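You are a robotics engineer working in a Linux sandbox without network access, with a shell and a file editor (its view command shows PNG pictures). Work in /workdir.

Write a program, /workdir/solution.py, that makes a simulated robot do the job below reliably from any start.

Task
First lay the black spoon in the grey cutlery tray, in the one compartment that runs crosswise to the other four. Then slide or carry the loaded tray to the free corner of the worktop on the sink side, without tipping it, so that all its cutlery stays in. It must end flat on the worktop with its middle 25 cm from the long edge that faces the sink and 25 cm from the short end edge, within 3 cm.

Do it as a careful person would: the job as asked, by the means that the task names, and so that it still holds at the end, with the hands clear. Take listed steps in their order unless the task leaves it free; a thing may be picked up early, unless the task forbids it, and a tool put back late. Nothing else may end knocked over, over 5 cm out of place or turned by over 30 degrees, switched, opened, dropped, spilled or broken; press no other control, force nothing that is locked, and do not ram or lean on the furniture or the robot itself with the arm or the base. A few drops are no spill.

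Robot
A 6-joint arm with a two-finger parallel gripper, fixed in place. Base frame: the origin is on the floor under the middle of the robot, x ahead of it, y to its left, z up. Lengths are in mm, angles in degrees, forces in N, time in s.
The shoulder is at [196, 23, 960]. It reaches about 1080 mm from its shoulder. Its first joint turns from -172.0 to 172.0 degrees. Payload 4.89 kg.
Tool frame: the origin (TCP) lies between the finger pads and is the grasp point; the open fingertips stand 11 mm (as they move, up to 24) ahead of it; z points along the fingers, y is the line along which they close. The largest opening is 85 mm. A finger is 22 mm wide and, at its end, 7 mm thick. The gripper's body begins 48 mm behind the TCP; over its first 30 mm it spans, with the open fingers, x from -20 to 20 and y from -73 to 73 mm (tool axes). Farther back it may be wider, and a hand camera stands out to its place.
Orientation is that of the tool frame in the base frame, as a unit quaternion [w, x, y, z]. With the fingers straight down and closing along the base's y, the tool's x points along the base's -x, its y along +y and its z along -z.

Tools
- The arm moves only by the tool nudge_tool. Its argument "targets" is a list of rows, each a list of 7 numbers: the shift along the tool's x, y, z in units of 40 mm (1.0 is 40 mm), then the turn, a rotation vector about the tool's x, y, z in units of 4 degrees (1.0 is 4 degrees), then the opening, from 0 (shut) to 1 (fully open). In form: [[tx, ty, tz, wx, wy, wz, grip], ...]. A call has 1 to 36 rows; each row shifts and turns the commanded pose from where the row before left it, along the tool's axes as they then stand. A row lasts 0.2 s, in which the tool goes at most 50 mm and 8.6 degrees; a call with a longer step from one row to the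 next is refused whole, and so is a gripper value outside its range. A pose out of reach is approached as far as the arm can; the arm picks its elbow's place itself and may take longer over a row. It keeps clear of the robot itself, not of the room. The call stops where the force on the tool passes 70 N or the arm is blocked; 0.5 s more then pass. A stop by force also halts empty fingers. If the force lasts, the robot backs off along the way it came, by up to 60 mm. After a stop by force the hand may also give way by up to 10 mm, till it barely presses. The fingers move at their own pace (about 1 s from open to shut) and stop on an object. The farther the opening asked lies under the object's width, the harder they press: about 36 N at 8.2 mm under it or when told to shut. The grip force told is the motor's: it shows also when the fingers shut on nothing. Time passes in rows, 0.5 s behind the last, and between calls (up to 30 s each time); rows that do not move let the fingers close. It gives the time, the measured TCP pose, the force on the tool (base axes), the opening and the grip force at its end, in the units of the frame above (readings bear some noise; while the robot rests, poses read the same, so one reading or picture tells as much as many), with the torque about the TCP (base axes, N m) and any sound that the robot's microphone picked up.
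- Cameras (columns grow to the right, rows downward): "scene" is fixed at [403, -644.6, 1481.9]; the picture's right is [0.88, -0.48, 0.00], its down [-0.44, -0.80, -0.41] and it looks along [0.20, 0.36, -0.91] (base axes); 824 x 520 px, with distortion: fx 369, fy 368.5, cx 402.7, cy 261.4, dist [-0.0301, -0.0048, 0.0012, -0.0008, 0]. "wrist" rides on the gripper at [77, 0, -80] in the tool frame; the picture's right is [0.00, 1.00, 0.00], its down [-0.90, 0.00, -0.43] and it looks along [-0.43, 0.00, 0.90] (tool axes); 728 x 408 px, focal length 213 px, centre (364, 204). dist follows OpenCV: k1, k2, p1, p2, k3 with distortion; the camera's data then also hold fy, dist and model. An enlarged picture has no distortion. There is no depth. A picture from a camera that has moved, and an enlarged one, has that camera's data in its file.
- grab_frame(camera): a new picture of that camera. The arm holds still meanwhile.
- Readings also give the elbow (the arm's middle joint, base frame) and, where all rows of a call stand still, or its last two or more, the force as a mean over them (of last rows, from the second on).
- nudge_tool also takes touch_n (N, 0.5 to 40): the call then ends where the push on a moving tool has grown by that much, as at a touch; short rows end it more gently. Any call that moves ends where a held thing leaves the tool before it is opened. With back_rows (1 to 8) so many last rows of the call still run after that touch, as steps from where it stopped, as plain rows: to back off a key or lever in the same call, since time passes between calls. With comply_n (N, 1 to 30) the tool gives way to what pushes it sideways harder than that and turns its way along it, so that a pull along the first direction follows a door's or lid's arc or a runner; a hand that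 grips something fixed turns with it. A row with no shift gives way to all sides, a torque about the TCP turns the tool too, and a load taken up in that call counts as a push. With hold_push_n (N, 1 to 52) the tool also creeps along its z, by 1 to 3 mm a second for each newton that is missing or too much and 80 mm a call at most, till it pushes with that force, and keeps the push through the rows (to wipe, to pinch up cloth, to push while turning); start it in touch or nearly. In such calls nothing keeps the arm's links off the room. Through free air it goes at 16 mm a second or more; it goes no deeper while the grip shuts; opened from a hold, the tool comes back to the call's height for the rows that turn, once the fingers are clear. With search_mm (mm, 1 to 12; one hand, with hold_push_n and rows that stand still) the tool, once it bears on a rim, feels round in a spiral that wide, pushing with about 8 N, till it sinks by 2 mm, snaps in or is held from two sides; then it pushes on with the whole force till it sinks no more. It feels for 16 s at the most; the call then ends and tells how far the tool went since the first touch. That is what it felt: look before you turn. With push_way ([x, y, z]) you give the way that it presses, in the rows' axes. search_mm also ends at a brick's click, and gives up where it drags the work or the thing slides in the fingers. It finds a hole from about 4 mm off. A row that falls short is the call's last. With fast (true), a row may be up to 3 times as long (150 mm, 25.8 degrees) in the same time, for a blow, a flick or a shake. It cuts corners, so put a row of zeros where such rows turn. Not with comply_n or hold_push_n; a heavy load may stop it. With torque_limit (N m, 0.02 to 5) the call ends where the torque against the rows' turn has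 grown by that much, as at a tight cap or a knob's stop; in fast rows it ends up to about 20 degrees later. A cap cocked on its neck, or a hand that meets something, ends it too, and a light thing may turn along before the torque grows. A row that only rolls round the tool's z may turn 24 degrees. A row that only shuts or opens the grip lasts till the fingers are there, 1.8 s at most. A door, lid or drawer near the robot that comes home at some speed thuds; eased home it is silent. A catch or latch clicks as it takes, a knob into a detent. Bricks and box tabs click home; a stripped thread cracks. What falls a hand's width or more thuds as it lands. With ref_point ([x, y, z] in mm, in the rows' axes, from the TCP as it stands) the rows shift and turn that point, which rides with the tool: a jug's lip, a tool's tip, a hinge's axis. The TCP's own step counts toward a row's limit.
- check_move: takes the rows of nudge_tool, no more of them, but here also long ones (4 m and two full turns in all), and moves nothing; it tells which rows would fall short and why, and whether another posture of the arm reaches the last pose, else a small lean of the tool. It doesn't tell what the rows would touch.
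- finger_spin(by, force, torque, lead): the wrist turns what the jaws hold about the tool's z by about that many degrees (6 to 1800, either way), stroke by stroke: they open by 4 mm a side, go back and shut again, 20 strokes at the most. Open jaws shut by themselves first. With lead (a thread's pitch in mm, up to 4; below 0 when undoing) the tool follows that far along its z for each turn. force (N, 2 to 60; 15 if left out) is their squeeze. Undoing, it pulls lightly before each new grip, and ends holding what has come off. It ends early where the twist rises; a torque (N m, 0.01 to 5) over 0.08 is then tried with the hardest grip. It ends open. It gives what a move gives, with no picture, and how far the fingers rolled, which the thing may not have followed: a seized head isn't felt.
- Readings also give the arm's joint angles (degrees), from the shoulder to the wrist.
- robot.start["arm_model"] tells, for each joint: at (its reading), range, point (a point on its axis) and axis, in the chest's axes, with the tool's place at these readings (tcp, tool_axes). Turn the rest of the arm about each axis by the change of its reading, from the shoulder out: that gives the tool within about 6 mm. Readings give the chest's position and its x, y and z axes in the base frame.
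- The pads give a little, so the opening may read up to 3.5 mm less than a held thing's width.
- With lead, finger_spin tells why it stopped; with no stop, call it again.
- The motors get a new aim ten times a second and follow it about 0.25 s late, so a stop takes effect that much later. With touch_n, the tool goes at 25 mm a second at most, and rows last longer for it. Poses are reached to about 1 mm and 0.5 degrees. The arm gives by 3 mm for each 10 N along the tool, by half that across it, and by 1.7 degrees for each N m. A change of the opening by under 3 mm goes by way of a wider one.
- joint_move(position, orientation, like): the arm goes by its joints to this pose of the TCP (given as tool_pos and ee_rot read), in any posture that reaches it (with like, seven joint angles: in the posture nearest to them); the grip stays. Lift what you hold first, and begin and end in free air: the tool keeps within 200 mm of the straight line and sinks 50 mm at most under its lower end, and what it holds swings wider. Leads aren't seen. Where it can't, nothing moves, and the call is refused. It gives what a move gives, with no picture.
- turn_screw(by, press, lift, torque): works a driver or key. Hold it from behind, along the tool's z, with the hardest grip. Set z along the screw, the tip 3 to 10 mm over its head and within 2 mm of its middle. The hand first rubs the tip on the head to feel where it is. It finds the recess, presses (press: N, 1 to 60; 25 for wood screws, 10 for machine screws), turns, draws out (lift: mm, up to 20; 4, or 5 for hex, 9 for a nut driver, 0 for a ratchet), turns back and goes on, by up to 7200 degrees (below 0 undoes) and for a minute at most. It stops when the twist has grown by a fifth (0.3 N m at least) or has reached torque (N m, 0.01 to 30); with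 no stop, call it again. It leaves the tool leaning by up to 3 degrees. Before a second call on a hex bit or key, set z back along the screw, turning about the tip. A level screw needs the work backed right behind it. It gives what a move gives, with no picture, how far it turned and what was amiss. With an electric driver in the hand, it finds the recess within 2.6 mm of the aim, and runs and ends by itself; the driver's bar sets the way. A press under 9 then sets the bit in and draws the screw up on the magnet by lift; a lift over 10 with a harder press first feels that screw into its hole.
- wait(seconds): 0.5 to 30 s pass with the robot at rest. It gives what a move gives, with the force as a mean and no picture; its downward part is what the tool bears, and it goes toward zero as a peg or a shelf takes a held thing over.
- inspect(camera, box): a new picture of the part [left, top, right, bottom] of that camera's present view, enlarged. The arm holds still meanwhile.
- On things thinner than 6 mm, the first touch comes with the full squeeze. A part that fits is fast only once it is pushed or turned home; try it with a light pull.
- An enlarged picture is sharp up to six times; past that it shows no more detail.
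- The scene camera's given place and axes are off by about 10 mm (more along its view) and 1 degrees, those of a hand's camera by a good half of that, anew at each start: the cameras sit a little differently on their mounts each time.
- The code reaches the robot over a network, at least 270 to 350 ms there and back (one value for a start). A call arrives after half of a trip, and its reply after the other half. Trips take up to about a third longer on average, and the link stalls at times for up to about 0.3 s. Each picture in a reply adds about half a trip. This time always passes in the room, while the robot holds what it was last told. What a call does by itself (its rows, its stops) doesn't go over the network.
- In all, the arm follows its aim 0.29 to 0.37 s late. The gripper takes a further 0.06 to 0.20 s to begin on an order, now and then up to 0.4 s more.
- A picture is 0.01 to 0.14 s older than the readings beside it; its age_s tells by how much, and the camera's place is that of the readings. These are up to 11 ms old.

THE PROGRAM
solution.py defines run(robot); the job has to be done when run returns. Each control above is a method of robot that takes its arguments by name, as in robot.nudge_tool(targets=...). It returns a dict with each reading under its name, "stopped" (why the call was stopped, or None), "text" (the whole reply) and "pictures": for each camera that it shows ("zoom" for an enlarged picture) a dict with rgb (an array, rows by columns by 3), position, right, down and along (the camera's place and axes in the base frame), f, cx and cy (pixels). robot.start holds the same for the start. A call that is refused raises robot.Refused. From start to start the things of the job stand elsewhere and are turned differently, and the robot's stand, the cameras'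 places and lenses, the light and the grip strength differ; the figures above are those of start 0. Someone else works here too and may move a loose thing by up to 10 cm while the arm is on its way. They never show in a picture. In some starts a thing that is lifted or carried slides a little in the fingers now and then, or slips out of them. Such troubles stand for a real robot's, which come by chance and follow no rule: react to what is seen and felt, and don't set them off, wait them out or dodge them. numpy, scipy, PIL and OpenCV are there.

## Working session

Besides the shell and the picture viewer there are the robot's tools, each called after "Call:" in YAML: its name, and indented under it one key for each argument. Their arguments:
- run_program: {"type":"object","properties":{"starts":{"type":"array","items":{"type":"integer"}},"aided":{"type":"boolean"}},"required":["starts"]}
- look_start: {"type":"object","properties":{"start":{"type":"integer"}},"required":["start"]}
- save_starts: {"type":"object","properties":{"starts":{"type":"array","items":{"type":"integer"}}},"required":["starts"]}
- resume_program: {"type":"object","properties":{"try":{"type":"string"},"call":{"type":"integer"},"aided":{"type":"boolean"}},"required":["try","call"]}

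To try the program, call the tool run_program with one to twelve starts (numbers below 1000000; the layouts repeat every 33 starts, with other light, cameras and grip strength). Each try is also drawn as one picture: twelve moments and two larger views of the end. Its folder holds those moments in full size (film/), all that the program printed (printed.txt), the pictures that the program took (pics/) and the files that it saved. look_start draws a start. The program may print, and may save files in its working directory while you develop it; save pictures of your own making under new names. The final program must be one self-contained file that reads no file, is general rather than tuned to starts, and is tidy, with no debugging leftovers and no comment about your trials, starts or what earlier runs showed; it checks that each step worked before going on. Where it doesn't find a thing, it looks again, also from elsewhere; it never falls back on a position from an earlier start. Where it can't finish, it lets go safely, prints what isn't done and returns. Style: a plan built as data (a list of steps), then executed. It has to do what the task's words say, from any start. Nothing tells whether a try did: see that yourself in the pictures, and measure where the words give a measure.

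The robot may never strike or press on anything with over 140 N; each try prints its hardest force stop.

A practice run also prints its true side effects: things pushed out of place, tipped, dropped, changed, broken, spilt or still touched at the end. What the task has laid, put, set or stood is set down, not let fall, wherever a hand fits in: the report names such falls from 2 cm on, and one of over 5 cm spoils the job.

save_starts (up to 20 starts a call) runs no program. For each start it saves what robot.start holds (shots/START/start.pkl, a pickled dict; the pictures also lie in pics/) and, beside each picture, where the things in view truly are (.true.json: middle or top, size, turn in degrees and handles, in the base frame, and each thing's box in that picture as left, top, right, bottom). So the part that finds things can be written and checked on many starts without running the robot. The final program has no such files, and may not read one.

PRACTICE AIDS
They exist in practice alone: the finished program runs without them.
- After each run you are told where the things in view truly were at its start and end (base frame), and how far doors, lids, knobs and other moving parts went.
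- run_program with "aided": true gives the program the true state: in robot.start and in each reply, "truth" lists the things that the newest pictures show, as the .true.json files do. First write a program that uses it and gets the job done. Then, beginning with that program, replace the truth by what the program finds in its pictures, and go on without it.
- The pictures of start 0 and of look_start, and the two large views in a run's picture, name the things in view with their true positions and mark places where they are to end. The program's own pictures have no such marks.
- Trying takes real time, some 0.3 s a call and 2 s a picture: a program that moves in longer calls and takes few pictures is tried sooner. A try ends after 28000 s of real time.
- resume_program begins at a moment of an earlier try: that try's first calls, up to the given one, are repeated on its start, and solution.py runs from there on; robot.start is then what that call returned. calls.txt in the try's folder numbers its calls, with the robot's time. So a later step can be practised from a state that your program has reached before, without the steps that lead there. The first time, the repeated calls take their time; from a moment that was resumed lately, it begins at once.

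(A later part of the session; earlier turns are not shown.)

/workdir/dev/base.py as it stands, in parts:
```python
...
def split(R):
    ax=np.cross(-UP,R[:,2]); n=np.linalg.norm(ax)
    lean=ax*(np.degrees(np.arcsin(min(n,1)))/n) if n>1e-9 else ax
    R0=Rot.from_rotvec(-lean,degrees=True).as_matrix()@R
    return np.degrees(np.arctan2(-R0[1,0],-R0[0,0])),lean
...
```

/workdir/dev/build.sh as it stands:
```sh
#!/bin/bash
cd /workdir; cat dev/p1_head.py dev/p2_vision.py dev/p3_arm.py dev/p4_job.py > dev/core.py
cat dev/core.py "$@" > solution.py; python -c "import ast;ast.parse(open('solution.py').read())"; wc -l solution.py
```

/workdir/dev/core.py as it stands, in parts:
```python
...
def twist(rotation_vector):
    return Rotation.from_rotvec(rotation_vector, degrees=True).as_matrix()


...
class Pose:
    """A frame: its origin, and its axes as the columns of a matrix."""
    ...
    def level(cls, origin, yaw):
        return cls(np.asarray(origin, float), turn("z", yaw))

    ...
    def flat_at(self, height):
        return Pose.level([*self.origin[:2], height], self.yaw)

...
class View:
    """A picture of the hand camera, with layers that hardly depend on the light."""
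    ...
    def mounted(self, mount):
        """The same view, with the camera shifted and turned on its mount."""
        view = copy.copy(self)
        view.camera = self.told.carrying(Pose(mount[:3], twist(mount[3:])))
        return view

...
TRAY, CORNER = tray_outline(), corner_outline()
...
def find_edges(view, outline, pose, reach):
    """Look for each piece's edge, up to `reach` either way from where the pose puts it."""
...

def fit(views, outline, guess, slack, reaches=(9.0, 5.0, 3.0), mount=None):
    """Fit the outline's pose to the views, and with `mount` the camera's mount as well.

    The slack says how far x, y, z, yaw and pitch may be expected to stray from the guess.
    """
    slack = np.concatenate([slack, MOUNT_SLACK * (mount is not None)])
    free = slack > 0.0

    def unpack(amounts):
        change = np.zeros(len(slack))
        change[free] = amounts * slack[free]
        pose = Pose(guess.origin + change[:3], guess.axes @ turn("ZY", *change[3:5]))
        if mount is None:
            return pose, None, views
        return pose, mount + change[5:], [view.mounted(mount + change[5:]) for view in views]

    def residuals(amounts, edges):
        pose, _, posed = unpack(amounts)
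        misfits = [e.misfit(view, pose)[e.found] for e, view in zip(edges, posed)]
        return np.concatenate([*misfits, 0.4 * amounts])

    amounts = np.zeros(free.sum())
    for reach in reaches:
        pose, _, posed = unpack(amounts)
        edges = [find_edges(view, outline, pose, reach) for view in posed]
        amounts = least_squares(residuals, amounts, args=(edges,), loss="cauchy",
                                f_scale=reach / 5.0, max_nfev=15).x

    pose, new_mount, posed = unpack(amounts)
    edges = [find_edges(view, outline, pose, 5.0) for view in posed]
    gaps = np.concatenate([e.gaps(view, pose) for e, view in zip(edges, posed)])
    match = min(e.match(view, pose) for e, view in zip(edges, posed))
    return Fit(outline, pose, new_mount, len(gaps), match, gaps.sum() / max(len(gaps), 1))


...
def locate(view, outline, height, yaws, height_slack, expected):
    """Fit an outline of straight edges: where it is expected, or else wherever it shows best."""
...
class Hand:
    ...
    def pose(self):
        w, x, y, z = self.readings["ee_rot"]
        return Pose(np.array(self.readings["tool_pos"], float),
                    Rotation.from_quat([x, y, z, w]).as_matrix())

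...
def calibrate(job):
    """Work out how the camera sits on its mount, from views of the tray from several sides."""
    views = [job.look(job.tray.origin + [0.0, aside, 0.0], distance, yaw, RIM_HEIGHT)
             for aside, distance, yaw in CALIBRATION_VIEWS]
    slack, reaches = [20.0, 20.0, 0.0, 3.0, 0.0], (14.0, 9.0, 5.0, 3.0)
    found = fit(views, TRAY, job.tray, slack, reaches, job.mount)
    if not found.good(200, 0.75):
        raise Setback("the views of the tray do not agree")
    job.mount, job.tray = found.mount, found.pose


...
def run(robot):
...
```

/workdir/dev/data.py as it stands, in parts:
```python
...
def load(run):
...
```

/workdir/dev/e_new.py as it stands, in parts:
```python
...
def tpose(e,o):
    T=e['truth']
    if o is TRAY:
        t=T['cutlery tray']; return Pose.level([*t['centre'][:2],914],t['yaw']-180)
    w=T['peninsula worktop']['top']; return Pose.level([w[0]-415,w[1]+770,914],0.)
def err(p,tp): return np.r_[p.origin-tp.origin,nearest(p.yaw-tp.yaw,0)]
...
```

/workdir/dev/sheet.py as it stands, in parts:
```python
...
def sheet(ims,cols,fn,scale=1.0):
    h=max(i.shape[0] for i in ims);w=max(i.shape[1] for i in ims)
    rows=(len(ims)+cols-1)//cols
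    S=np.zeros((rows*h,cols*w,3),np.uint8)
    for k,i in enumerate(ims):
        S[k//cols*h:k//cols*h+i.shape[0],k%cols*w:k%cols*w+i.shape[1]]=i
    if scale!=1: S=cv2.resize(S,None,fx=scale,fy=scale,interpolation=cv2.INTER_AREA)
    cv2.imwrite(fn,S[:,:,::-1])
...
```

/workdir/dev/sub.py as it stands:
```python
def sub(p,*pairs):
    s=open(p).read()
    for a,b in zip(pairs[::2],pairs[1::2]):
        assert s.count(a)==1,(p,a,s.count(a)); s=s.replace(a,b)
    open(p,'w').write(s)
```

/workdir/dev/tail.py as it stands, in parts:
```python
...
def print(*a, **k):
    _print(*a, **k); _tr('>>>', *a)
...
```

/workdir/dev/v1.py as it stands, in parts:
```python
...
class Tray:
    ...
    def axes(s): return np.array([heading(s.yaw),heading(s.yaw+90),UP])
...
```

View /workdir/dev/ends_035.png

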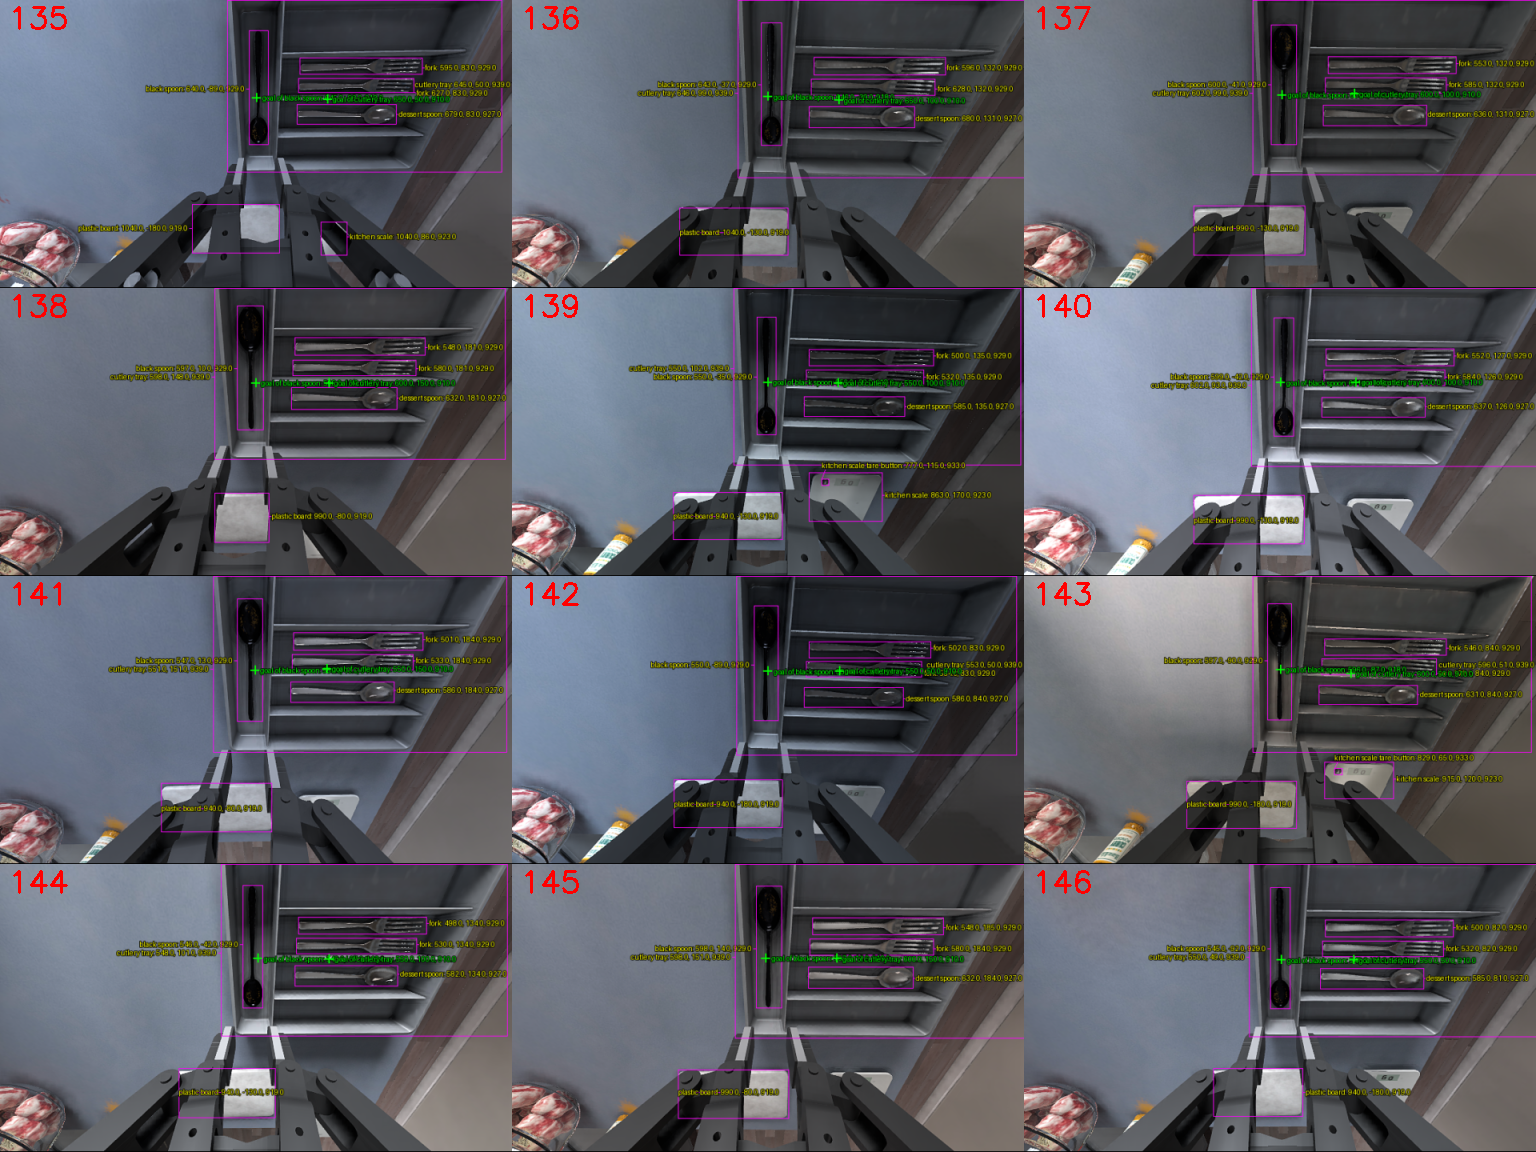

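Call:
run_program:
  starts: [147,148,149,150,151,152,153,154,155,156,157,158]

```text
start 147: the program ran to its end; ended at 217 s after 79 calls; force stops 0; side effects: none; picture: runs/036_start147/film.png
truly, at the start (base frame, mm): black spoon middle [649.0, -608.0, 925.0], turned -16.0 degrees; tray top [679.0, -504.0, 918.0], turned 180.0 degrees; cutlery tray middle [679.0, -366.0, 939.0], turned 180.0 degrees; peninsula worktop top [815.0, -470.0, 914.0], turned 180.0 degrees; fork middle [629.0, -333.0, 929.0], turned 90.0 degrees; fork middle [661.0, -333.0, 929.0], turned 90.0 degrees
truly, at the end (base frame, mm): black spoon middle [646.0, -90.0, 929.0], turned 0.0 degrees; tray top [649.0, -89.0, 918.0], turned -180.0 degrees; cutlery tray middle [649.0, 49.0, 939.0], turned -180.0 degrees; peninsula worktop top [815.0, -470.0, 914.0], turned 180.0 degrees; fork middle [631.0, 82.0, 929.0], turned 90.0 degrees; dessert spoon middle [682.0, 82.0, 927.0], turned 90.0 degrees; fork middle [599.0, 82.0, 929.0], turned 90.0 degrees; kitchen scale tare button middle [915.0, 65.0, 933.0], slid to -0.0 (shut 0.0, open 2.0); plastic board middle [1040.0, -180.0, 919.0], turned -88.0 degrees; kitchen scale middle [1001.0, 120.0, 923.0], turned -90.0 degrees
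truly, parts that move: kitchen scale tare button slides from 0 (shut) to 2 (open) mm: -0 at the start, -0 to -0 on the way, -0 at the end
The tray's middle is 249 mm from the long edge and 250 mm from the end edge.
Done: the spoon lies in the crosswise compartment and the tray stands at the corner.

start 148: the program ran to its end; ended at 447 s after 170 calls; force stops 0; side effects: none; picture: runs/036_start148/film.png
truly, at the start (base frame, mm): black spoon middle [421.0, -605.0, 925.0], turned -151.0 degrees; tray top [483.0, -434.0, 918.0], turned -180.0 degrees; cutlery tray middle [483.0, -296.0, 939.0], turned -180.0 degrees; peninsula worktop top [765.0, -420.0, 914.0], turned 180.0 degrees; fork middle [433.0, -263.0, 929.0], turned 90.0 degrees; fork middle [465.0, -263.0, 929.0], turned 90.0 degrees
truly, at the end (base frame, mm): black spoon middle [601.0, -42.0, 929.0], turned -179.0 degrees; tray top [603.0, -38.0, 918.0], turned -180.0 degrees; cutlery tray middle [603.0, 100.0, 939.0], turned -180.0 degrees; peninsula worktop top [765.0, -420.0, 914.0], turned 180.0 degrees; fork middle [585.0, 133.0, 929.0], turned 90.0 degrees; dessert spoon middle [637.0, 133.0, 927.0], turned 90.0 degrees; fork middle [553.0, 133.0, 929.0], turned 90.0 degrees; kitchen scale tare button middle [814.0, 115.0, 933.0], slid to -0.0 (shut 0.0, open 2.0); kitchen scale middle [900.0, 170.0, 923.0], turned -90.0 degrees; plastic board middle [990.0, -130.0, 919.0], turned -88.0 degrees
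truly, parts that move: kitchen scale tare button slides from 0 (shut) to 2 (open) mm: -0 at the start, -0 to -0 on the way, -0 at the end
Could not grip the spoon: the spoon does not show where it was
Could not carry the spoon to the tray: stopped in row 1: the held thing left the tool; the commanded pose is now the measured one
Could not carry the spoon to the tray: stopped in row 8: the held thing left the tool; the commanded pose is now the measured one
Could not carry the spoon to the tray: stopped in row 1: the held thing left the tool; the commanded pose is now the measured one
Could not carry the spoon to the tray: stopped in row 7: the held thing left the tool; the commanded pose is now the measured one
The tray's middle is 249 mm from the long edge and 249 mm from the end edge.
Done: the spoon lies in the crosswise compartment and the tray stands at the corner.

start 149: the program ran to its end; ended at 323 s after 117 calls; force stops 0; side effects: none; picture: runs/036_start149/film.png
truly, at the start (base frame, mm): black spoon middle [767.0, -664.0, 925.0], turned -173.0 degrees; tray top [726.0, -400.0, 918.0], turned 180.0 degrees; cutlery tray middle [726.0, -262.0, 939.0], turned 180.0 degrees; peninsula worktop top [815.0, -420.0, 914.0], turned 180.0 degrees
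truly, at the end (base frame, mm): black spoon middle [651.0, -38.0, 929.0], turned -180.0 degrees; tray top [647.0, -37.0, 918.0], turned -180.0 degrees; cutlery tray middle [646.0, 101.0, 939.0], turned -180.0 degrees; peninsula worktop top [815.0, -420.0, 914.0], turned 180.0 degrees; dessert spoon middle [680.0, 134.0, 927.0], turned 90.0 degrees; fork middle [628.0, 134.0, 929.0], turned 90.0 degrees; fork middle [596.0, 134.0, 929.0], turned 90.0 degrees; kitchen scale tare button middle [907.0, 115.0, 933.0], slid to -0.0 (shut 0.0, open 2.0); plastic board middle [1040.0, -130.0, 919.0], turned -88.0 degrees; kitchen scale middle [993.0, 170.0, 923.0], turned -90.0 degrees
truly, parts that move: kitchen scale tare button slides from 0 (shut) to 2 (open) mm: -0 at the start, -0 to -0 on the way, -0 at the end; curry jar inner flap turns from 0 (shut) to 110 (open) degrees: -0 at the start, -0 to -0 on the way, -0 at the end; curry jar flip lid turns from 0 (shut) to 170 (open) degrees: 152 at the start, 152 to 152 on the way, 152 at the end
Could not grip the spoon: the spoon does not show where it was
Could not carry the spoon to the tray: stopped in row 1: the held thing left the tool; the commanded pose is now the measured one
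The tray's middle is 247 mm from the long edge and 247 mm from the end edge.
Done: the spoon lies in the crosswise compartment and the tray stands at the corner.

start 150: the program ran to its end; ended at 223 s after 79 calls; force stops 0; side effects: none; picture: runs/036_start150/film.png
truly, at the start (base frame, mm): black spoon middle [437.0, -604.0, 925.0], turned 42.0 degrees; tray top [588.0, -364.0, 918.0], turned 180.0 degrees; cutlery tray middle [588.0, -226.0, 939.0], turned 180.0 degrees; peninsula worktop top [715.0, -420.0, 914.0], turned 180.0 degrees; fork middle [538.0, -193.0, 929.0], turned 90.0 degrees; fork middle [570.0, -193.0, 929.0], turned 90.0 degrees; dessert spoon middle [622.0, -193.0, 927.0], turned 90.0 degrees
truly, at the end (base frame, mm): black spoon middle [545.0, -42.0, 929.0], turned 0.0 degrees; tray top [547.0, -41.0, 918.0], turned 180.0 degrees; cutlery tray middle [548.0, 97.0, 939.0], turned 180.0 degrees; peninsula worktop top [715.0, -420.0, 914.0], turned 180.0 degrees; fork middle [530.0, 131.0, 929.0], turned 90.0 degrees; dessert spoon middle [582.0, 130.0, 927.0], turned 90.0 degrees; fork middle [498.0, 131.0, 929.0], turned 90.0 degrees; kitchen scale tare button middle [778.0, 115.0, 933.0], slid to -0.0 (shut 0.0, open 2.0); kitchen scale middle [864.0, 170.0, 923.0], turned -90.0 degrees; plastic board middle [940.0, -130.0, 919.0], turned -88.0 degrees
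truly, parts that move: kitchen scale tare button slides from 0 (shut) to 2 (open) mm: -0 at the start, -0 to -0 on the way, -0 at the end; curry jar flip lid turns from 0 (shut) to 170 (open) degrees: 152 at the start, 152 to 152 on the way, 152 at the end
The tray's middle is 247 mm from the long edge and 250 mm from the end edge.
Done: the spoon lies in the crosswise compartment and the tray stands at the corner.

start 151: the program ran to its end; ended at 314 s after 113 calls; force stops 0; side effects: none; picture: runs/036_start151/film.png
truly, at the start (base frame, mm): black spoon middle [702.0, -730.0, 925.0], turned -21.0 degrees; tray top [767.0, -452.0, 918.0], turned 180.0 degrees; cutlery tray middle [767.0, -314.0, 939.0], turned 180.0 degrees; peninsula worktop top [815.0, -470.0, 914.0], turned 180.0 degrees
truly, at the end (base frame, mm): black spoon middle [648.0, -87.0, 929.0], turned 1.0 degrees; tray top [651.0, -87.0, 918.0], turned 180.0 degrees; cutlery tray middle [651.0, 51.0, 939.0], turned 180.0 degrees; peninsula worktop top [815.0, -470.0, 914.0], turned 180.0 degrees; dessert spoon middle [685.0, 84.0, 927.0], turned 90.0 degrees; fork middle [633.0, 84.0, 929.0], turned 90.0 degrees; fork middle [601.0, 84.0, 929.0], turned 90.0 degrees; plastic board middle [1040.0, -180.0, 919.0], turned -88.0 degrees
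truly, parts that move: curry jar inner flap turns from 0 (shut) to 110 (open) degrees: -0 at the start, -0 to -0 on the way, -0 at the end; curry jar flip lid turns from 0 (shut) to 170 (open) degrees: 152 at the start, 152 to 152 on the way, 152 at the end
Could not carry the spoon to the tray: stopped in row 7: the held thing left the tool; the commanded pose is now the measured one
Could not grip the spoon: the spoon does not show where it was
The tray's middle is 250 mm from the long edge and 247 mm from the end edge.
Done: the spoon lies in the crosswise compartment and the tray stands at the corner.

start 152: the program ran to its end; ended at 232 s after 82 calls; force stops 0; side effects: none; picture: runs/036_start152/film.png
truly, at the start (base frame, mm): black spoon middle [500.0, -514.0, 925.0], turned -17.0 degrees; tray top [621.0, -320.0, 918.0], turned 180.0 degrees; cutlery tray middle [621.0, -182.0, 939.0], turned 180.0 degrees; peninsula worktop top [715.0, -370.0, 914.0], turned 180.0 degrees
truly, at the end (base frame, mm): black spoon middle [545.0, 9.0, 929.0], turned 1.0 degrees; tray top [551.0, 11.0, 918.0], turned -180.0 degrees; cutlery tray middle [550.0, 149.0, 939.0], turned -180.0 degrees; peninsula worktop top [715.0, -370.0, 914.0], turned 180.0 degrees; fork middle [532.0, 181.0, 929.0], turned 90.0 degrees; dessert spoon middle [584.0, 182.0, 927.0], turned 90.0 degrees; fork middle [500.0, 181.0, 929.0], turned 90.0 degrees; kitchen scale tare button middle [769.0, 165.0, 933.0], slid to -0.0 (shut 0.0, open 2.0); kitchen scale middle [855.0, 220.0, 923.0], turned -90.0 degrees; plastic board middle [940.0, -80.0, 919.0], turned -88.0 degrees
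truly, parts that move: kitchen scale tare button slides from 0 (shut) to 2 (open) mm: -0 at the start, -0 to -0 on the way, -0 at the end; curry jar flip lid turns from 0 (shut) to 170 (open) degrees: 152 at the start, 152 to 152 on the way, 152 at the end; curry jar inner flap turns from 0 (shut) to 110 (open) degrees: -0 at the start, -0 to -0 on the way, -0 at the end
The tray's middle is 249 mm from the long edge and 249 mm from the end edge.
Done: the spoon lies in the crosswise compartment and the tray stands at the corner.

start 153: the program ran to its end; ended at 328 s after 120 calls; force stops 0; side effects: none; picture: runs/036_start153/film.png
truly, at the start (base frame, mm): black spoon middle [418.0, -646.0, 925.0], turned 101.0 degrees; tray top [721.0, -441.0, 918.0], turned 180.0 degrees; cutlery tray middle [721.0, -303.0, 939.0], turned 180.0 degrees; peninsula worktop top [765.0, -420.0, 914.0], turned 180.0 degrees
truly, at the end (base frame, mm): black spoon middle [592.0, -42.0, 929.0], turned 179.0 degrees; tray top [594.0, -41.0, 918.0], turned 180.0 degrees; cutlery tray middle [595.0, 97.0, 939.0], turned 180.0 degrees; peninsula worktop top [765.0, -420.0, 914.0], turned 180.0 degrees; fork middle [577.0, 130.0, 929.0], turned 90.0 degrees; dessert spoon middle [630.0, 129.0, 927.0], turned 90.0 degrees; fork middle [545.0, 130.0, 929.0], turned 90.0 degrees; kitchen scale tare button middle [904.0, 70.0, 933.0], slid to -0.0 (shut 0.0, open 2.0); plastic board middle [990.0, -130.0, 919.0], turned -88.0 degrees; kitchen scale middle [990.0, 125.0, 923.0], turned -90.0 degrees
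truly, parts that move: kitchen scale tare button slides from 0 (shut) to 2 (open) mm: -0 at the start, -0 to -0 on the way, -0 at the end; curry jar inner flap turns from 0 (shut) to 110 (open) degrees: -0 at the start, -0 to -0 on the way, -0 at the end; curry jar flip lid turns from 0 (shut) to 170 (open) degrees: 152 at the start, 152 to 152 on the way, 152 at the end
Could not grip the spoon: the spoon does not show where it was
Could not carry the spoon to the tray: stopped in row 17: the held thing left the tool; the commanded pose is now the measured one
The tray's middle is 246 mm from the long edge and 253 mm from the end edge.
Done: the spoon lies in the crosswise compartment and the tray stands at the corner.

start 154: the program ran to its end; ended at 279 s after 94 calls; force stops 0; side effects: none; picture: runs/036_start154/film.png
truly, at the start (base frame, mm): black spoon middle [639.0, -781.0, 925.0], turned 95.0 degrees; tray top [667.0, -416.0, 918.0], turned 180.0 degrees; cutlery tray middle [667.0, -278.0, 939.0], turned 180.0 degrees; peninsula worktop top [765.0, -420.0, 914.0], turned 180.0 degrees; fork middle [617.0, -245.0, 929.0], turned 90.0 degrees; fork middle [649.0, -245.0, 929.0], turned 90.0 degrees; dessert spoon middle [701.0, -245.0, 927.0], turned 90.0 degrees
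truly, at the end (base frame, mm): black spoon middle [596.0, -37.0, 929.0], turned 180.0 degrees; tray top [596.0, -36.0, 918.0], turned 179.0 degrees; cutlery tray middle [598.0, 102.0, 939.0], turned 179.0 degrees; peninsula worktop top [765.0, -420.0, 914.0], turned 180.0 degrees; dessert spoon middle [632.0, 134.0, 927.0], turned 89.0 degrees; fork middle [580.0, 135.0, 929.0], turned 90.0 degrees; fork middle [548.0, 135.0, 929.0], turned 90.0 degrees; plastic board middle [990.0, -130.0, 919.0], turned -88.0 degrees
truly, parts that move: curry jar flip lid turns from 0 (shut) to 170 (open) degrees: 152 at the start, 152 to 152 on the way, 152 at the end; curry jar inner flap turns from 0 (shut) to 110 (open) degrees: -0 at the start, -0 to -0 on the way, -0 at the end
Could not grip the spoon: the spoon does not show where it was
The tray's middle is 249 mm from the long edge and 246 mm from the end edge.
Done: the spoon lies in the crosswise compartment and the tray stands at the corner.

start 155: the program ran to its end; ended at 210 s after 76 calls; force stops 0; side effects: none; picture: runs/036_start155/film.png
truly, at the start (base frame, mm): black spoon middle [578.0, -600.0, 925.0], turned 119.0 degrees; tray top [613.0, -412.0, 918.0], turned 180.0 degrees; cutlery tray middle [613.0, -274.0, 939.0], turned 180.0 degrees; peninsula worktop top [765.0, -420.0, 914.0], turned 180.0 degrees; fork middle [563.0, -241.0, 929.0], turned 90.0 degrees; fork middle [595.0, -241.0, 929.0], turned 90.0 degrees; dessert spoon middle [647.0, -241.0, 927.0], turned 90.0 degrees
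truly, at the end (base frame, mm): black spoon middle [592.0, -39.0, 929.0], turned 179.0 degrees; tray top [596.0, -38.0, 918.0], turned 179.0 degrees; cutlery tray middle [598.0, 100.0, 939.0], turned 179.0 degrees; peninsula worktop top [765.0, -420.0, 914.0], turned 180.0 degrees; fork middle [580.0, 133.0, 929.0], turned 89.0 degrees; dessert spoon middle [632.0, 132.0, 927.0], turned 89.0 degrees; fork middle [548.0, 133.0, 929.0], turned 89.0 degrees; kitchen scale tare button middle [816.0, 115.0, 933.0], slid to -0.0 (shut 0.0, open 2.0); kitchen scale middle [902.0, 170.0, 923.0], turned -90.0 degrees; plastic board middle [990.0, -130.0, 919.0], turned -88.0 degrees
truly, parts that move: kitchen scale tare button slides from 0 (shut) to 2 (open) mm: -0 at the start, -0 to -0 on the way, -0 at the end
The tray's middle is 250 mm from the long edge and 248 mm from the end edge.
Done: the spoon lies in the crosswise compartment and the tray stands at the corner.

start 156: the program ran to its end; ended at 279 s after 100 calls; force stops 0; side effects: none; picture: runs/036_start156/film.png
truly, at the start (base frame, mm): black spoon middle [530.0, -526.0, 925.0], turned -45.0 degrees; tray top [585.0, -381.0, 918.0], turned 180.0 degrees; cutlery tray middle [585.0, -243.0, 939.0], turned 180.0 degrees; peninsula worktop top [765.0, -420.0, 914.0], turned 180.0 degrees
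truly, at the end (base frame, mm): black spoon middle [592.0, -39.0, 929.0], turned -1.0 degrees; tray top [596.0, -37.0, 918.0], turned 180.0 degrees; cutlery tray middle [597.0, 101.0, 939.0], turned 180.0 degrees; peninsula worktop top [765.0, -420.0, 914.0], turned 180.0 degrees; fork middle [579.0, 134.0, 929.0], turned 90.0 degrees; dessert spoon middle [631.0, 133.0, 927.0], turned 90.0 degrees; fork middle [547.0, 134.0, 929.0], turned 90.0 degrees; kitchen scale tare button middle [904.0, 171.0, 933.0], slid to -0.0 (shut 0.0, open 2.0); plastic board middle [990.0, -130.0, 919.0], turned -88.0 degrees
truly, parts that move: kitchen scale tare button slides from 0 (shut) to 2 (open) mm: -0 at the start, -0 to -0 on the way, -0 at the end
Could not carry the spoon to the tray: stopped in row 9: the held thing left the tool; the commanded pose is now the measured one
The tray's middle is 247 mm from the long edge and 248 mm from the end edge.
Done: the spoon lies in the crosswise compartment and the tray stands at the corner.

start 157: the program ran to its end; ended at 228 s after 79 calls; force stops 0; side effects: none; picture: runs/036_start157/film.png
truly, at the start (base frame, mm): black spoon middle [533.0, -667.0, 925.0], turned 163.0 degrees; tray top [619.0, -469.0, 918.0], turned 180.0 degrees; cutlery tray middle [619.0, -331.0, 939.0], turned 180.0 degrees; peninsula worktop top [715.0, -420.0, 914.0], turned 180.0 degrees; dessert spoon middle [653.0, -298.0, 927.0], turned 90.0 degrees; fork middle [601.0, -298.0, 929.0], turned 90.0 degrees; fork middle [569.0, -298.0, 929.0], turned 90.0 degrees; kitchen scale tare button middle [854.0, 68.0, 933.0], slid to -0.0 (shut 0.0, open 2.0); plastic board middle [940.0, -130.0, 919.0], turned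 -88.0 degrees; kitchen scale middle [940.0, 123.0, 923.0], turned -90.0 degrees
truly, at the end (base frame, mm): black spoon middle [546.0, -44.0, 929.0], turned -180.0 degrees; tray top [550.0, -42.0, 918.0], turned -180.0 degrees; cutlery tray middle [549.0, 96.0, 939.0], turned -180.0 degrees; peninsula worktop top [715.0, -420.0, 914.0], turned 180.0 degrees; fork middle [531.0, 129.0, 929.0], turned 90.0 degrees; dessert spoon middle [583.0, 129.0, 927.0], turned 90.0 degrees; fork middle [499.0, 129.0, 929.0], turned 90.0 degrees; plastic board middle [940.0, -130.0, 919.0], turned -88.0 degrees; kitchen scale middle [940.0, 123.0, 923.0], turned -90.0 degrees
truly, parts that move: kitchen scale tare button slides from 0 (shut) to 2 (open) mm: -0 at the start, -0 to -0 on the way, -0 at the end; curry jar inner flap turns from 0 (shut) to 110 (open) degrees: -0 at the start, -0 to -0 on the way, -0 at the end; curry jar flip lid turns from 0 (shut) to 170 (open) degrees: 152 at the start, 152 to 152 on the way, 152 at the end
The tray's middle is 248 mm from the long edge and 251 mm from the end edge.
Done: the spoon lies in the crosswise compartment and the tray stands at the corner.

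start 158: the program ran to its end; ended at 117 s after 44 calls; force stops 0; side effects: none; picture: runs/036_start158/film.png
truly, at the start (base frame, mm): black spoon middle [433.0, -447.0, 925.0], turned -106.0 degrees; tray top [667.0, -335.0, 918.0], turned 180.0 degrees; cutlery tray middle [667.0, -197.0, 939.0], turned 180.0 degrees; peninsula worktop top [765.0, -370.0, 914.0], turned 180.0 degrees
truly, at the end (base frame, mm): black spoon middle [433.0, -447.0, 925.0], turned -106.0 degrees; tray top [667.0, -335.0, 918.0], turned 180.0 degrees; cutlery tray middle [667.0, -197.0, 939.0], turned 180.0 degrees; peninsula worktop top [765.0, -370.0, 914.0], turned 180.0 degrees; fork middle [649.0, -164.0, 929.0], turned 90.0 degrees; dessert spoon middle [701.0, -164.0, 927.0], turned 90.0 degrees; fork middle [617.0, -164.0, 929.0], turned 90.0 degrees
Could not calibrate the hand camera: the views of the tray do not agree
Could not calibrate the hand camera: the views of the tray do not agree
Could not calibrate the hand camera: the views of the tray do not agree
Not done: calibrate the hand camera; measure the corner; measure the tray; find the spoon; choose a grip on the spoon; draw the spoon clear of the wall; grip the spoon; carry the spoon to the tray; lay the spoon in the compartment; see the spoon in the compartment; look at the tray again; grip the tray; slide the tray to the corner; see the tray in its place; see the spoon still in the compartment
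```

```bash
cd /workdir; ls runs/036_start158/pics | grep wrist.png | tr '\n' ' '; cat > dev/e158.py <<'E'
import sys,glob,json; sys.path.insert(0,'dev')
import core; from core import *
np.set_printoptions(precision=2,suppress=True,linewidth=200)
def pics(run):
    out=[]
    for f in sorted(glob.glob('runs/'+run+'/pics/*_wrist.png'))[1:]:
        p=json.load(open(f[:-4]+'.json'))
        for k in('position','right','down','along'): p[k]=np.array(p[k])
        p['rgb']=cv2.imread(f)[:,:,::-1].copy(); out.append(p)
    return out
if __name__=='__main__':
    P=pics('036_start158'); z=np.zeros(6)
    for i,p in enumerate(P): print(i,p['position'])
    for i in (1,2):
        f=locate(View(P[i],z),TRAY,914.,range(0,360,3),8.,None); print(i,f.pose.origin,f.pose.yaw,f.seen,f.match)
    from sheet import sheet
    sheet([p['rgb'][:260] for p in P[:8]],2,'dev/m.png',1.0)
E
python dev/e158.py
```

```text
000_wrist.png 002_wrist.png 011_wrist.png 014_wrist.png 017_wrist.png 019_wrist.png 022_wrist.png 024_wrist.png 027_wrist.png 029_wrist.png 032_wrist.png 035_wrist.png 037_wrist.png 040_wrist.png 043_wrist.png 045_wrist.png 048_wrist.png 051_wrist.png 053_wrist.png 056_wrist.png 059_wrist.png 0 [ 519.9  183.9 1355.3]
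1 [ 552.4 -252.3 1361.1]
2 [ 608.7 -180.6 1361.7]
3 [ 596.5 -320.6 1357.4]
4 [ 606.2  -44.8 1357.5]
5 [ 631.6 -183.  1182.4]
6 [ 665.4 -136.1 1358.8]
7 [ 648.1 -231.4 1359.6]
8 [ 609.  -184.7 1359.7]
9 [ 598.9 -316.3 1359.3]
10 [ 608.   -44.7 1359.4]
11 [ 631.1 -184.4 1180.7]
12 [ 664.5 -135.7 1359. ]
13 [ 647.8 -231.4 1360.1]
14 [ 608.9 -184.7 1359.3]
15 [ 595.9 -315.9 1359.6]
16 [ 609.8  -45.9 1360.4]
17 [ 631.3 -184.4 1180.7]
18 [ 666.6 -135.6 1360.9]
19 [ 648.5 -231.4 1358.9]
1 [ 657.16 -183.48  926.17] 0.07631505763141028 60 0.9545454545454546
2 [ 656.51 -183.59  923.87] 0.18923029589279133 74 0.976
```

View /workdir/dev/m.png

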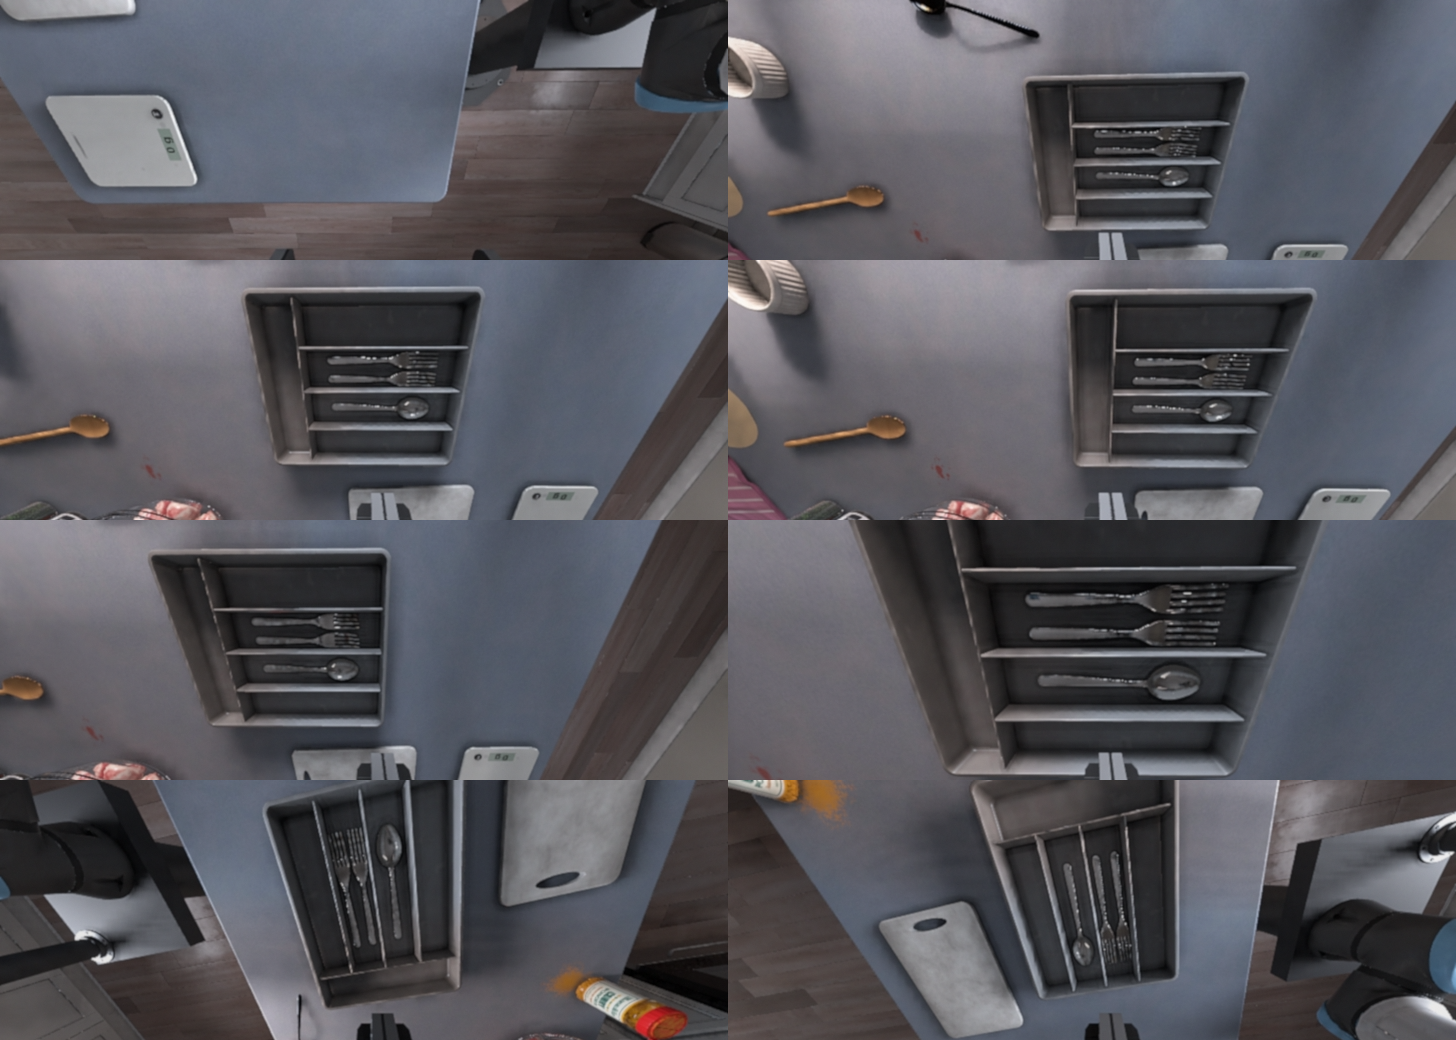

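```bash
cd /workdir; cat > dev/e158b.py <<'E'
from e158 import *
P=pics('036_start158'); z=np.zeros(6)
for a,b in ((2,3),(8,9),(14,15)):
    g=locate(View(P[a],z),TRAY,914.,range(0,360,3),8.,None).pose.flat_at(914.)
    V=[View(p,z) for p in P[b:b+5]]
    for name,guess,reaches in (('as is',g,(14.,9,5,3)),('more',g,(14.,14,9,9,5,5,3)),('wide',g,(20.,14,9,5,3)),('true',Pose.level([667,-197,914],0),(14.,9,5,3))):
        f=fit(V,TRAY,guess,[20.,20,0,3,0],reaches,z)
        print(name,f.pose.origin,round(f.pose.yaw,2),f.mount,f.seen,round(f.match,2),round(f.gap,2),[round(fit([v.mounted(f.mount)],TRAY,f.pose,[.01,.01,0,.01,0],()).match,2) for v in V])
    for v in V:
        f=locate(v,TRAY,914.,range(-6,7,3),8.,None); print('   single',f.pose.origin,round(f.pose.yaw,2),f.seen,round(f.match,2))
E
PYTHONPATH=dev python dev/e158b.py
```

```text
Traceback (most recent call last):
  File "/workdir/dev/e158b.py", line 1, in <module>
    from e158 import *
  File "/workdir/dev/e158.py", line 2, in <module>
    import core; from core import *
    ^^^^^^^^^^^
  File "/workdir/dev/core.py", line 14, in <module>
    import cv2
ModuleNotFoundError: No module named 'cv2'
```

```bash
cd /workdir; python dev/e158b.py
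```

```text
as is [ 653.07 -186.3   914.  ] -0.01 [  1.98 -12.55   6.08  -0.69  -0.6   -0.08] 310 0.4 1.05 [np.float64(0.99), np.float64(0.98), np.float64(1.0), np.float64(0.4), np.float64(0.45)]
more [ 653.08 -186.31  914.  ] -0.01 [  1.99 -12.56   6.07  -0.7   -0.6   -0.08] 310 0.4 1.05 [np.float64(0.99), np.float64(0.98), np.float64(1.0), np.float64(0.4), np.float64(0.45)]
wide [ 653.06 -186.3   914.  ] -0.0 [  2.   -12.57   6.06  -0.7   -0.6   -0.08] 310 0.4 1.05 [np.float64(0.99), np.float64(0.98), np.float64(1.0), np.float64(0.4), np.float64(0.45)]
true [ 666.09 -197.16  914.  ] -0.02 [-8.71 -0.87 11.76 -0.7  -0.62 -0.1 ] 312 0.95 0.73 [np.float64(0.99), np.float64(0.98), np.float64(1.0), np.float64(0.95), np.float64(0.99)]
   single [ 656.18 -183.07  926.27] 0.26 74 0.99
   single [ 657.14 -184.95  921.78] 0.19 74 0.98
   single [ 658.87 -184.43  924.6 ] 0.09 42 1.0
   single [ 680.44 -190.23  924.37] 0.08 59 0.95
   single [ 651.75 -204.43  924.88] 0.21 62 0.99
as is [ 652.98 -186.13  914.  ] 0.03 [  2.02 -13.42   5.75  -0.83  -0.58  -0.12] 310 0.34 1.06 [np.float64(0.98), np.float64(0.98), np.float64(1.0), np.float64(0.34), np.float64(0.51)]
more [ 652.97 -186.12  914.  ] 0.03 [  2.04 -13.42   5.75  -0.83  -0.58  -0.12] 310 0.34 1.06 [np.float64(0.98), np.float64(0.98), np.float64(1.0), np.float64(0.34), np.float64(0.51)]
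wide [ 666.07 -197.01  914.  ] 0.04 [-8.78 -1.54 11.56 -0.81 -0.59 -0.14] 311 0.97 0.73 [np.float64(0.98), np.float64(0.98), np.float64(1.0), np.float64(0.97), np.float64(1.0)]
true [ 666.07 -197.01  914.  ] 0.04 [-8.77 -1.54 11.56 -0.81 -0.59 -0.14] 311 0.97 0.72 [np.float64(0.98), np.float64(0.98), np.float64(1.0), np.float64(0.97), np.float64(1.0)]
   single [ 656.14 -183.08  926.34] 0.2 74 0.98
   single [ 656.87 -184.81  921.9 ] 0.21 74 0.95
   single [ 659.13 -184.17  924.79] 0.09 42 1.0
   single [ 680.42 -190.31  924.41] 0.14 59 0.9
   single [ 651.91 -204.17  924.59] 0.22 61 1.0
as is [ 653.35 -186.5   914.  ] 0.01 [  2.27 -12.68   6.02  -0.75  -0.64  -0.13] 308 0.3 1.04 [np.float64(0.99), np.float64(0.98), np.float64(1.0), np.float64(0.3), np.float64(0.4)]
more [ 653.35 -186.5   914.  ] 0.01 [  2.27 -12.68   6.02  -0.75  -0.64  -0.13] 308 0.3 1.04 [np.float64(0.99), np.float64(0.98), np.float64(1.0), np.float64(0.3), np.float64(0.4)]
wide [ 666.1  -197.13  914.  ] -0.01 [-8.29 -1.34 11.58 -0.77 -0.66 -0.13] 321 0.98 0.66 [np.float64(0.99), np.float64(0.98), np.float64(1.0), np.float64(0.98), np.float64(1.0)]
true [ 666.1  -197.13  914.  ] -0.01 [-8.29 -1.34 11.57 -0.77 -0.66 -0.13] 321 0.98 0.66 [np.float64(0.99), np.float64(0.98), np.float64(1.0), np.float64(0.98), np.float64(1.0)]
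   single [ 656.19 -182.96  926.09] 0.23 74 0.99
   single [ 657.12 -184.65  921.81] 0.23 74 0.98
   single [ 658.94 -184.6   924.84] 0.02 42 1.0
   single [ 680.56 -190.53  924.24] 0.09 60 0.98
   single [ 651.96 -204.06  924.67] 0.2 61 1.0
```

```bash
cd /workdir && cp dev/core.py dev/core_035.py && python - <<'E'
import sys; sys.path.insert(0,'dev')
from sub import sub
sub('dev/p2_vision.py',
'''def fit(views, outline, guess, slack, reaches=(9.0, 5.0, 3.0), mount=None):
    """Fit the outline's pose to the views, and with `mount` the camera's mount as well.

    The slack says how far x, y, z, yaw and pitch may be expected to stray from the guess.
    """
''','''def fit(views, outline, guess, slack, reaches=(9.0, 5.0, 3.0), mount=None, sightings=()):
    """Fit the outline's pose to the views, and with `mount` the camera's mount as well.

    The slack says how far x, y, z, yaw and pitch may be expected to stray from the guess.
    With `sightings`, its pose as each view alone shows it, the fit begins from their edges.
    """
''',
'''    amounts = np.zeros(free.sum())
    for reach in reaches:
''','''    amounts = np.zeros(free.sum())
    if sightings:
        edges = [find_edges(view, outline, pose, 3.0) for view, pose in zip(views, sightings)]
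        amounts = least_squares(residuals, amounts, args=(edges,), loss="cauchy", f_scale=4.0).x
    for reach in reaches:
''')
sub('dev/p4_job.py',
'''    slack, reaches = [20.0, 20.0, 0.0, 3.0, 0.0], (14.0, 9.0, 5.0, 3.0)
    found = fit(views, TRAY, job.tray, slack, reaches, job.mount)
''','''    yaws = job.tray.yaw + np.array([-3.0, 0.0, 3.0])
    sightings = [locate(view, TRAY, job.level, yaws, 8.0, job.tray).pose for view in views]
    slack = [20.0, 20.0, 0.0, 3.0, 0.0]
    found = fit(views, TRAY, job.tray, slack, mount=job.mount, sightings=sightings)
''')
E
dev/build.sh; grep -h "calibrate tray" runs/03[234]_*/trace.txt | sed -E 's/.*shift [0-9.]+ //' | python -c "
import sys,numpy as np
M=np.array([[float(x) for x in l.strip()[1:-1].split()] for l in sys.stdin]); np.set_printoptions(precision=2,suppress=True); print(len(M),M.mean(0),M.std(0),np.abs(M).max(0))"
cat > dev/e_mount.py <<'E'
"""stress the steps before and at calibration with large mount errors"""
import sys,glob,pickle,os,time; sys.path.insert(0,'dev')
os.environ['OMP_NUM_THREADS']='1'
import core; from core import *
from data import load
from e_new import tpose, err
from multiprocessing import Pool
cv2.setNumThreads(1)
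np.set_printoptions(precision=1,suppress=True,linewidth=200)
SIG=np.array([7,7,9,.8,.8,.8])
def fake(pic,true,e):
    """the picture as a camera with mount error e would tell it"""
    c=View(pic,true).camera; A=c.axes@twist(e[3:]).T; p=dict(pic); p['position']=c.origin-A@e[:3]
    p['right'],p['down'],p['along']=A.T; return View(p,np.zeros(6))
def one(run):
    L=load(run); out=[]; rng=np.random.default_rng(int(run.split('start')[1])+int(run[5:8])*10000); true=np.array(L[-1]['mount'])
    ic=[i for i,e in enumerate(L) if 'calibrate' in e['stack']][:5]; tp=tpose(L[ic[-1]],TRAY); cp=tpose(L[-1],CORNER)
    for rep in range(int(os.environ.get('REP',3))):
        e=rng.normal(size=6)*SIG; r=dict(run=run,e=e)
        c=locate(fake(L[0]['pic'],true,e),CORNER,900.,range(-30,31,3),0.,None); r['corner']=(c.seen,c.match,err(c.pose,cp))
        yaws=[a+b+rng.uniform(-1.5,1.5) for a in (0,180) for b in (-3,0,3)]
        t=locate(fake(L[ic[0]-1]['pic'],true,e),TRAY,914.,yaws,8.,None); r['tray']=(t.seen,t.match,err(t.pose,tp))
        g=t.pose.flat_at(914.); V=[fake(L[i]['pic'],true,e) for i in ic]; sl=[20.,20,0,3,0]
        f=fit(V,TRAY,g,sl,(14.,9,5,3),np.zeros(6)); r['old']=(f.seen,f.match,err(f.pose,tp),f.mount-e)
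        t0=time.process_time()
        S=[locate(v,TRAY,914.,g.yaw+np.array([-3.,0,3]),8.,g) for v in V]; r['S']=[(s.seen,round(s.match,2),err(s.pose,tp)) for s in S]
        f=fit(V,TRAY,g,sl,mount=np.zeros(6),sightings=[s.pose for s in S]); r['new']=(f.seen,f.match,err(f.pose,tp),f.mount-e); r['t']=time.process_time()-t0
        out.append(r)
    return out
if __name__=='__main__':
    runs=sum((sorted(glob.glob('runs/'+p+'*')) for p in sys.argv[1:]),[])
    with Pool(2) as p: R=sum(p.map(one,runs,1),[])
    pickle.dump(R,open('dev/mount.pkl','wb')); np.set_printoptions(precision=2)
    print(len(R),'time',np.mean([r['t'] for r in R]))
    for k in ('corner','tray','old','new'): print(k,np.sort([r[k][1] for r in R])[:14],'maxerr',np.abs([r[k][2] for r in R]).max(0))
    print('mount err',np.abs([r['new'][3] for r in R]).max(0))
    np.set_printoptions(precision=1)
    for r in R:
        if r['new'][1]<.8 or r['tray'][1]<.8 or r['corner'][1]<.85 or norm(r['tray'][2][:2])>45: print(r)
E
time python dev/e_mount.py 032 033 034
```

```text
1023 solution.py
36 [-0.09 -0.38  0.64 -0.11 -0.05  0.03] [4.12 3.56 7.36 0.3  0.33 0.39] [ 9.5  7.2 15.7  0.9  0.9  1. ]
Still running in the background as job /tmp/bash_jobs.1000/452504cf4ccf (pid 9851).
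```

```bash
cat /tmp/bash_jobs.1000/452504cf4ccf/stdout /tmp/bash_jobs.1000/452504cf4ccf/stderr | sed 's/np.float64//g; s/array//g' | cut -c1-900
```

```text
1023 solution.py
36 [-0.09 -0.38  0.64 -0.11 -0.05  0.03] [4.12 3.56 7.36 0.3  0.33 0.39] [ 9.5  7.2 15.7  0.9  0.9  1. ]
108 time 5.169882560833332
corner [0.89 0.89 0.89 0.91 0.93 0.96 0.97 0.98 0.98 0.98 1.   1.   1.   1.  ] maxerr [36.35 41.59 14.    3.39]
tray [0.75 0.79 0.8  0.81 0.84 0.86 0.86 0.88 0.9  0.9  0.9  0.9  0.9  0.9 ] maxerr [32.75 26.49 27.73  3.07]
old [0.05 0.06 0.16 0.27 0.31 0.35 0.35 0.35 0.37 0.37 0.37 0.38 0.38 0.38] maxerr [33.02 25.41  0.    1.29]
new [0.84 0.84 0.84 0.86 0.86 0.86 0.87 0.87 0.87 0.88 0.88 0.88 0.88 0.88] maxerr [2.27 1.18 0.   0.14]
mount err [0.15 0.11 0.3  0.02 0.02 0.02]
{'run': 'runs/032_start2061', 'e': ([  2.4,   2.9, -18.3,  -2.2,  -0. ,   0.5]), 'corner': (19, (1.0), ([  4.7, -14.6, -14. ,   0.3])), 'tray': (83, (0.792), ([ -9.8,  -5.1, -20.4,   0.4])), 'old': (310, (0.9076923076923079), ([-0. , -0.4,  0. , -0. ]), ([-0. ,  0.1, -0.3, -0. , -0. ,  0. ])), 'S': [(74, (0.91), ([ -7.6,  -6.4, -21.2,   0.1])), (74, (0.72), ([ -9.7,  -4.7, -17.7,   0.3])), (42, (0.77), ([ -3.7,  -4.8, -19.7,   0.5])), (60, (0.92), ([ -0.5,  11. , -21.2,   0.7])), (59, (0.92), ([  2.4, -12.2, -19.6,   0.2]))], 'new': (310, (0.9076923076923079), ([-0. , -0.4,  0. , -0. ]), ([-0. ,  0.1, -0.3, -0. , -0. ,  0. ])), 't': 10.968690530999993}
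{'run': 'runs/033_start2061', 'e': ([-8. ,  7. , 10.2, -1.5,  1.1,  1.6]), 'corner': (19, (1.0), ([ -1.7, -21.2, -14. ,   1.3])), 'tray': (74, (0.752), ([-21.1,  -5.5,   2.8,   0.8])), 'old': (311, (0.37391304347826093), ([-23.3, -11.2,   0. ,   0.1]), ([-11.3, -21.5, -10. ,  -0. ,   0.1,   0.1])), 'S': [(74, (0.84), ([-22.8,  -3.3,  -4.1,   0.6])), (74, (0.91), ([-19. ,  -4.1,   9.9,   0.8])), (43, (0.71), ([-16.5,  -2. ,   4.1,   1.1])), (60, (0.71), ([-1.2, 57.7,  0.6,  0.9])), (59, (0.92), ([ -0.5, -21.5,   4.9,   0.9]))], 'new': (308, (0.84), ([-0. , -0.3,  0. ,  0.1]), ([ 0.1,  0.1, -0.3, -0. , -0. ,  0. ])), 't': 9.974208202}

real	10m11.785s
user	19m10.667s
sys	0m2.975s
```

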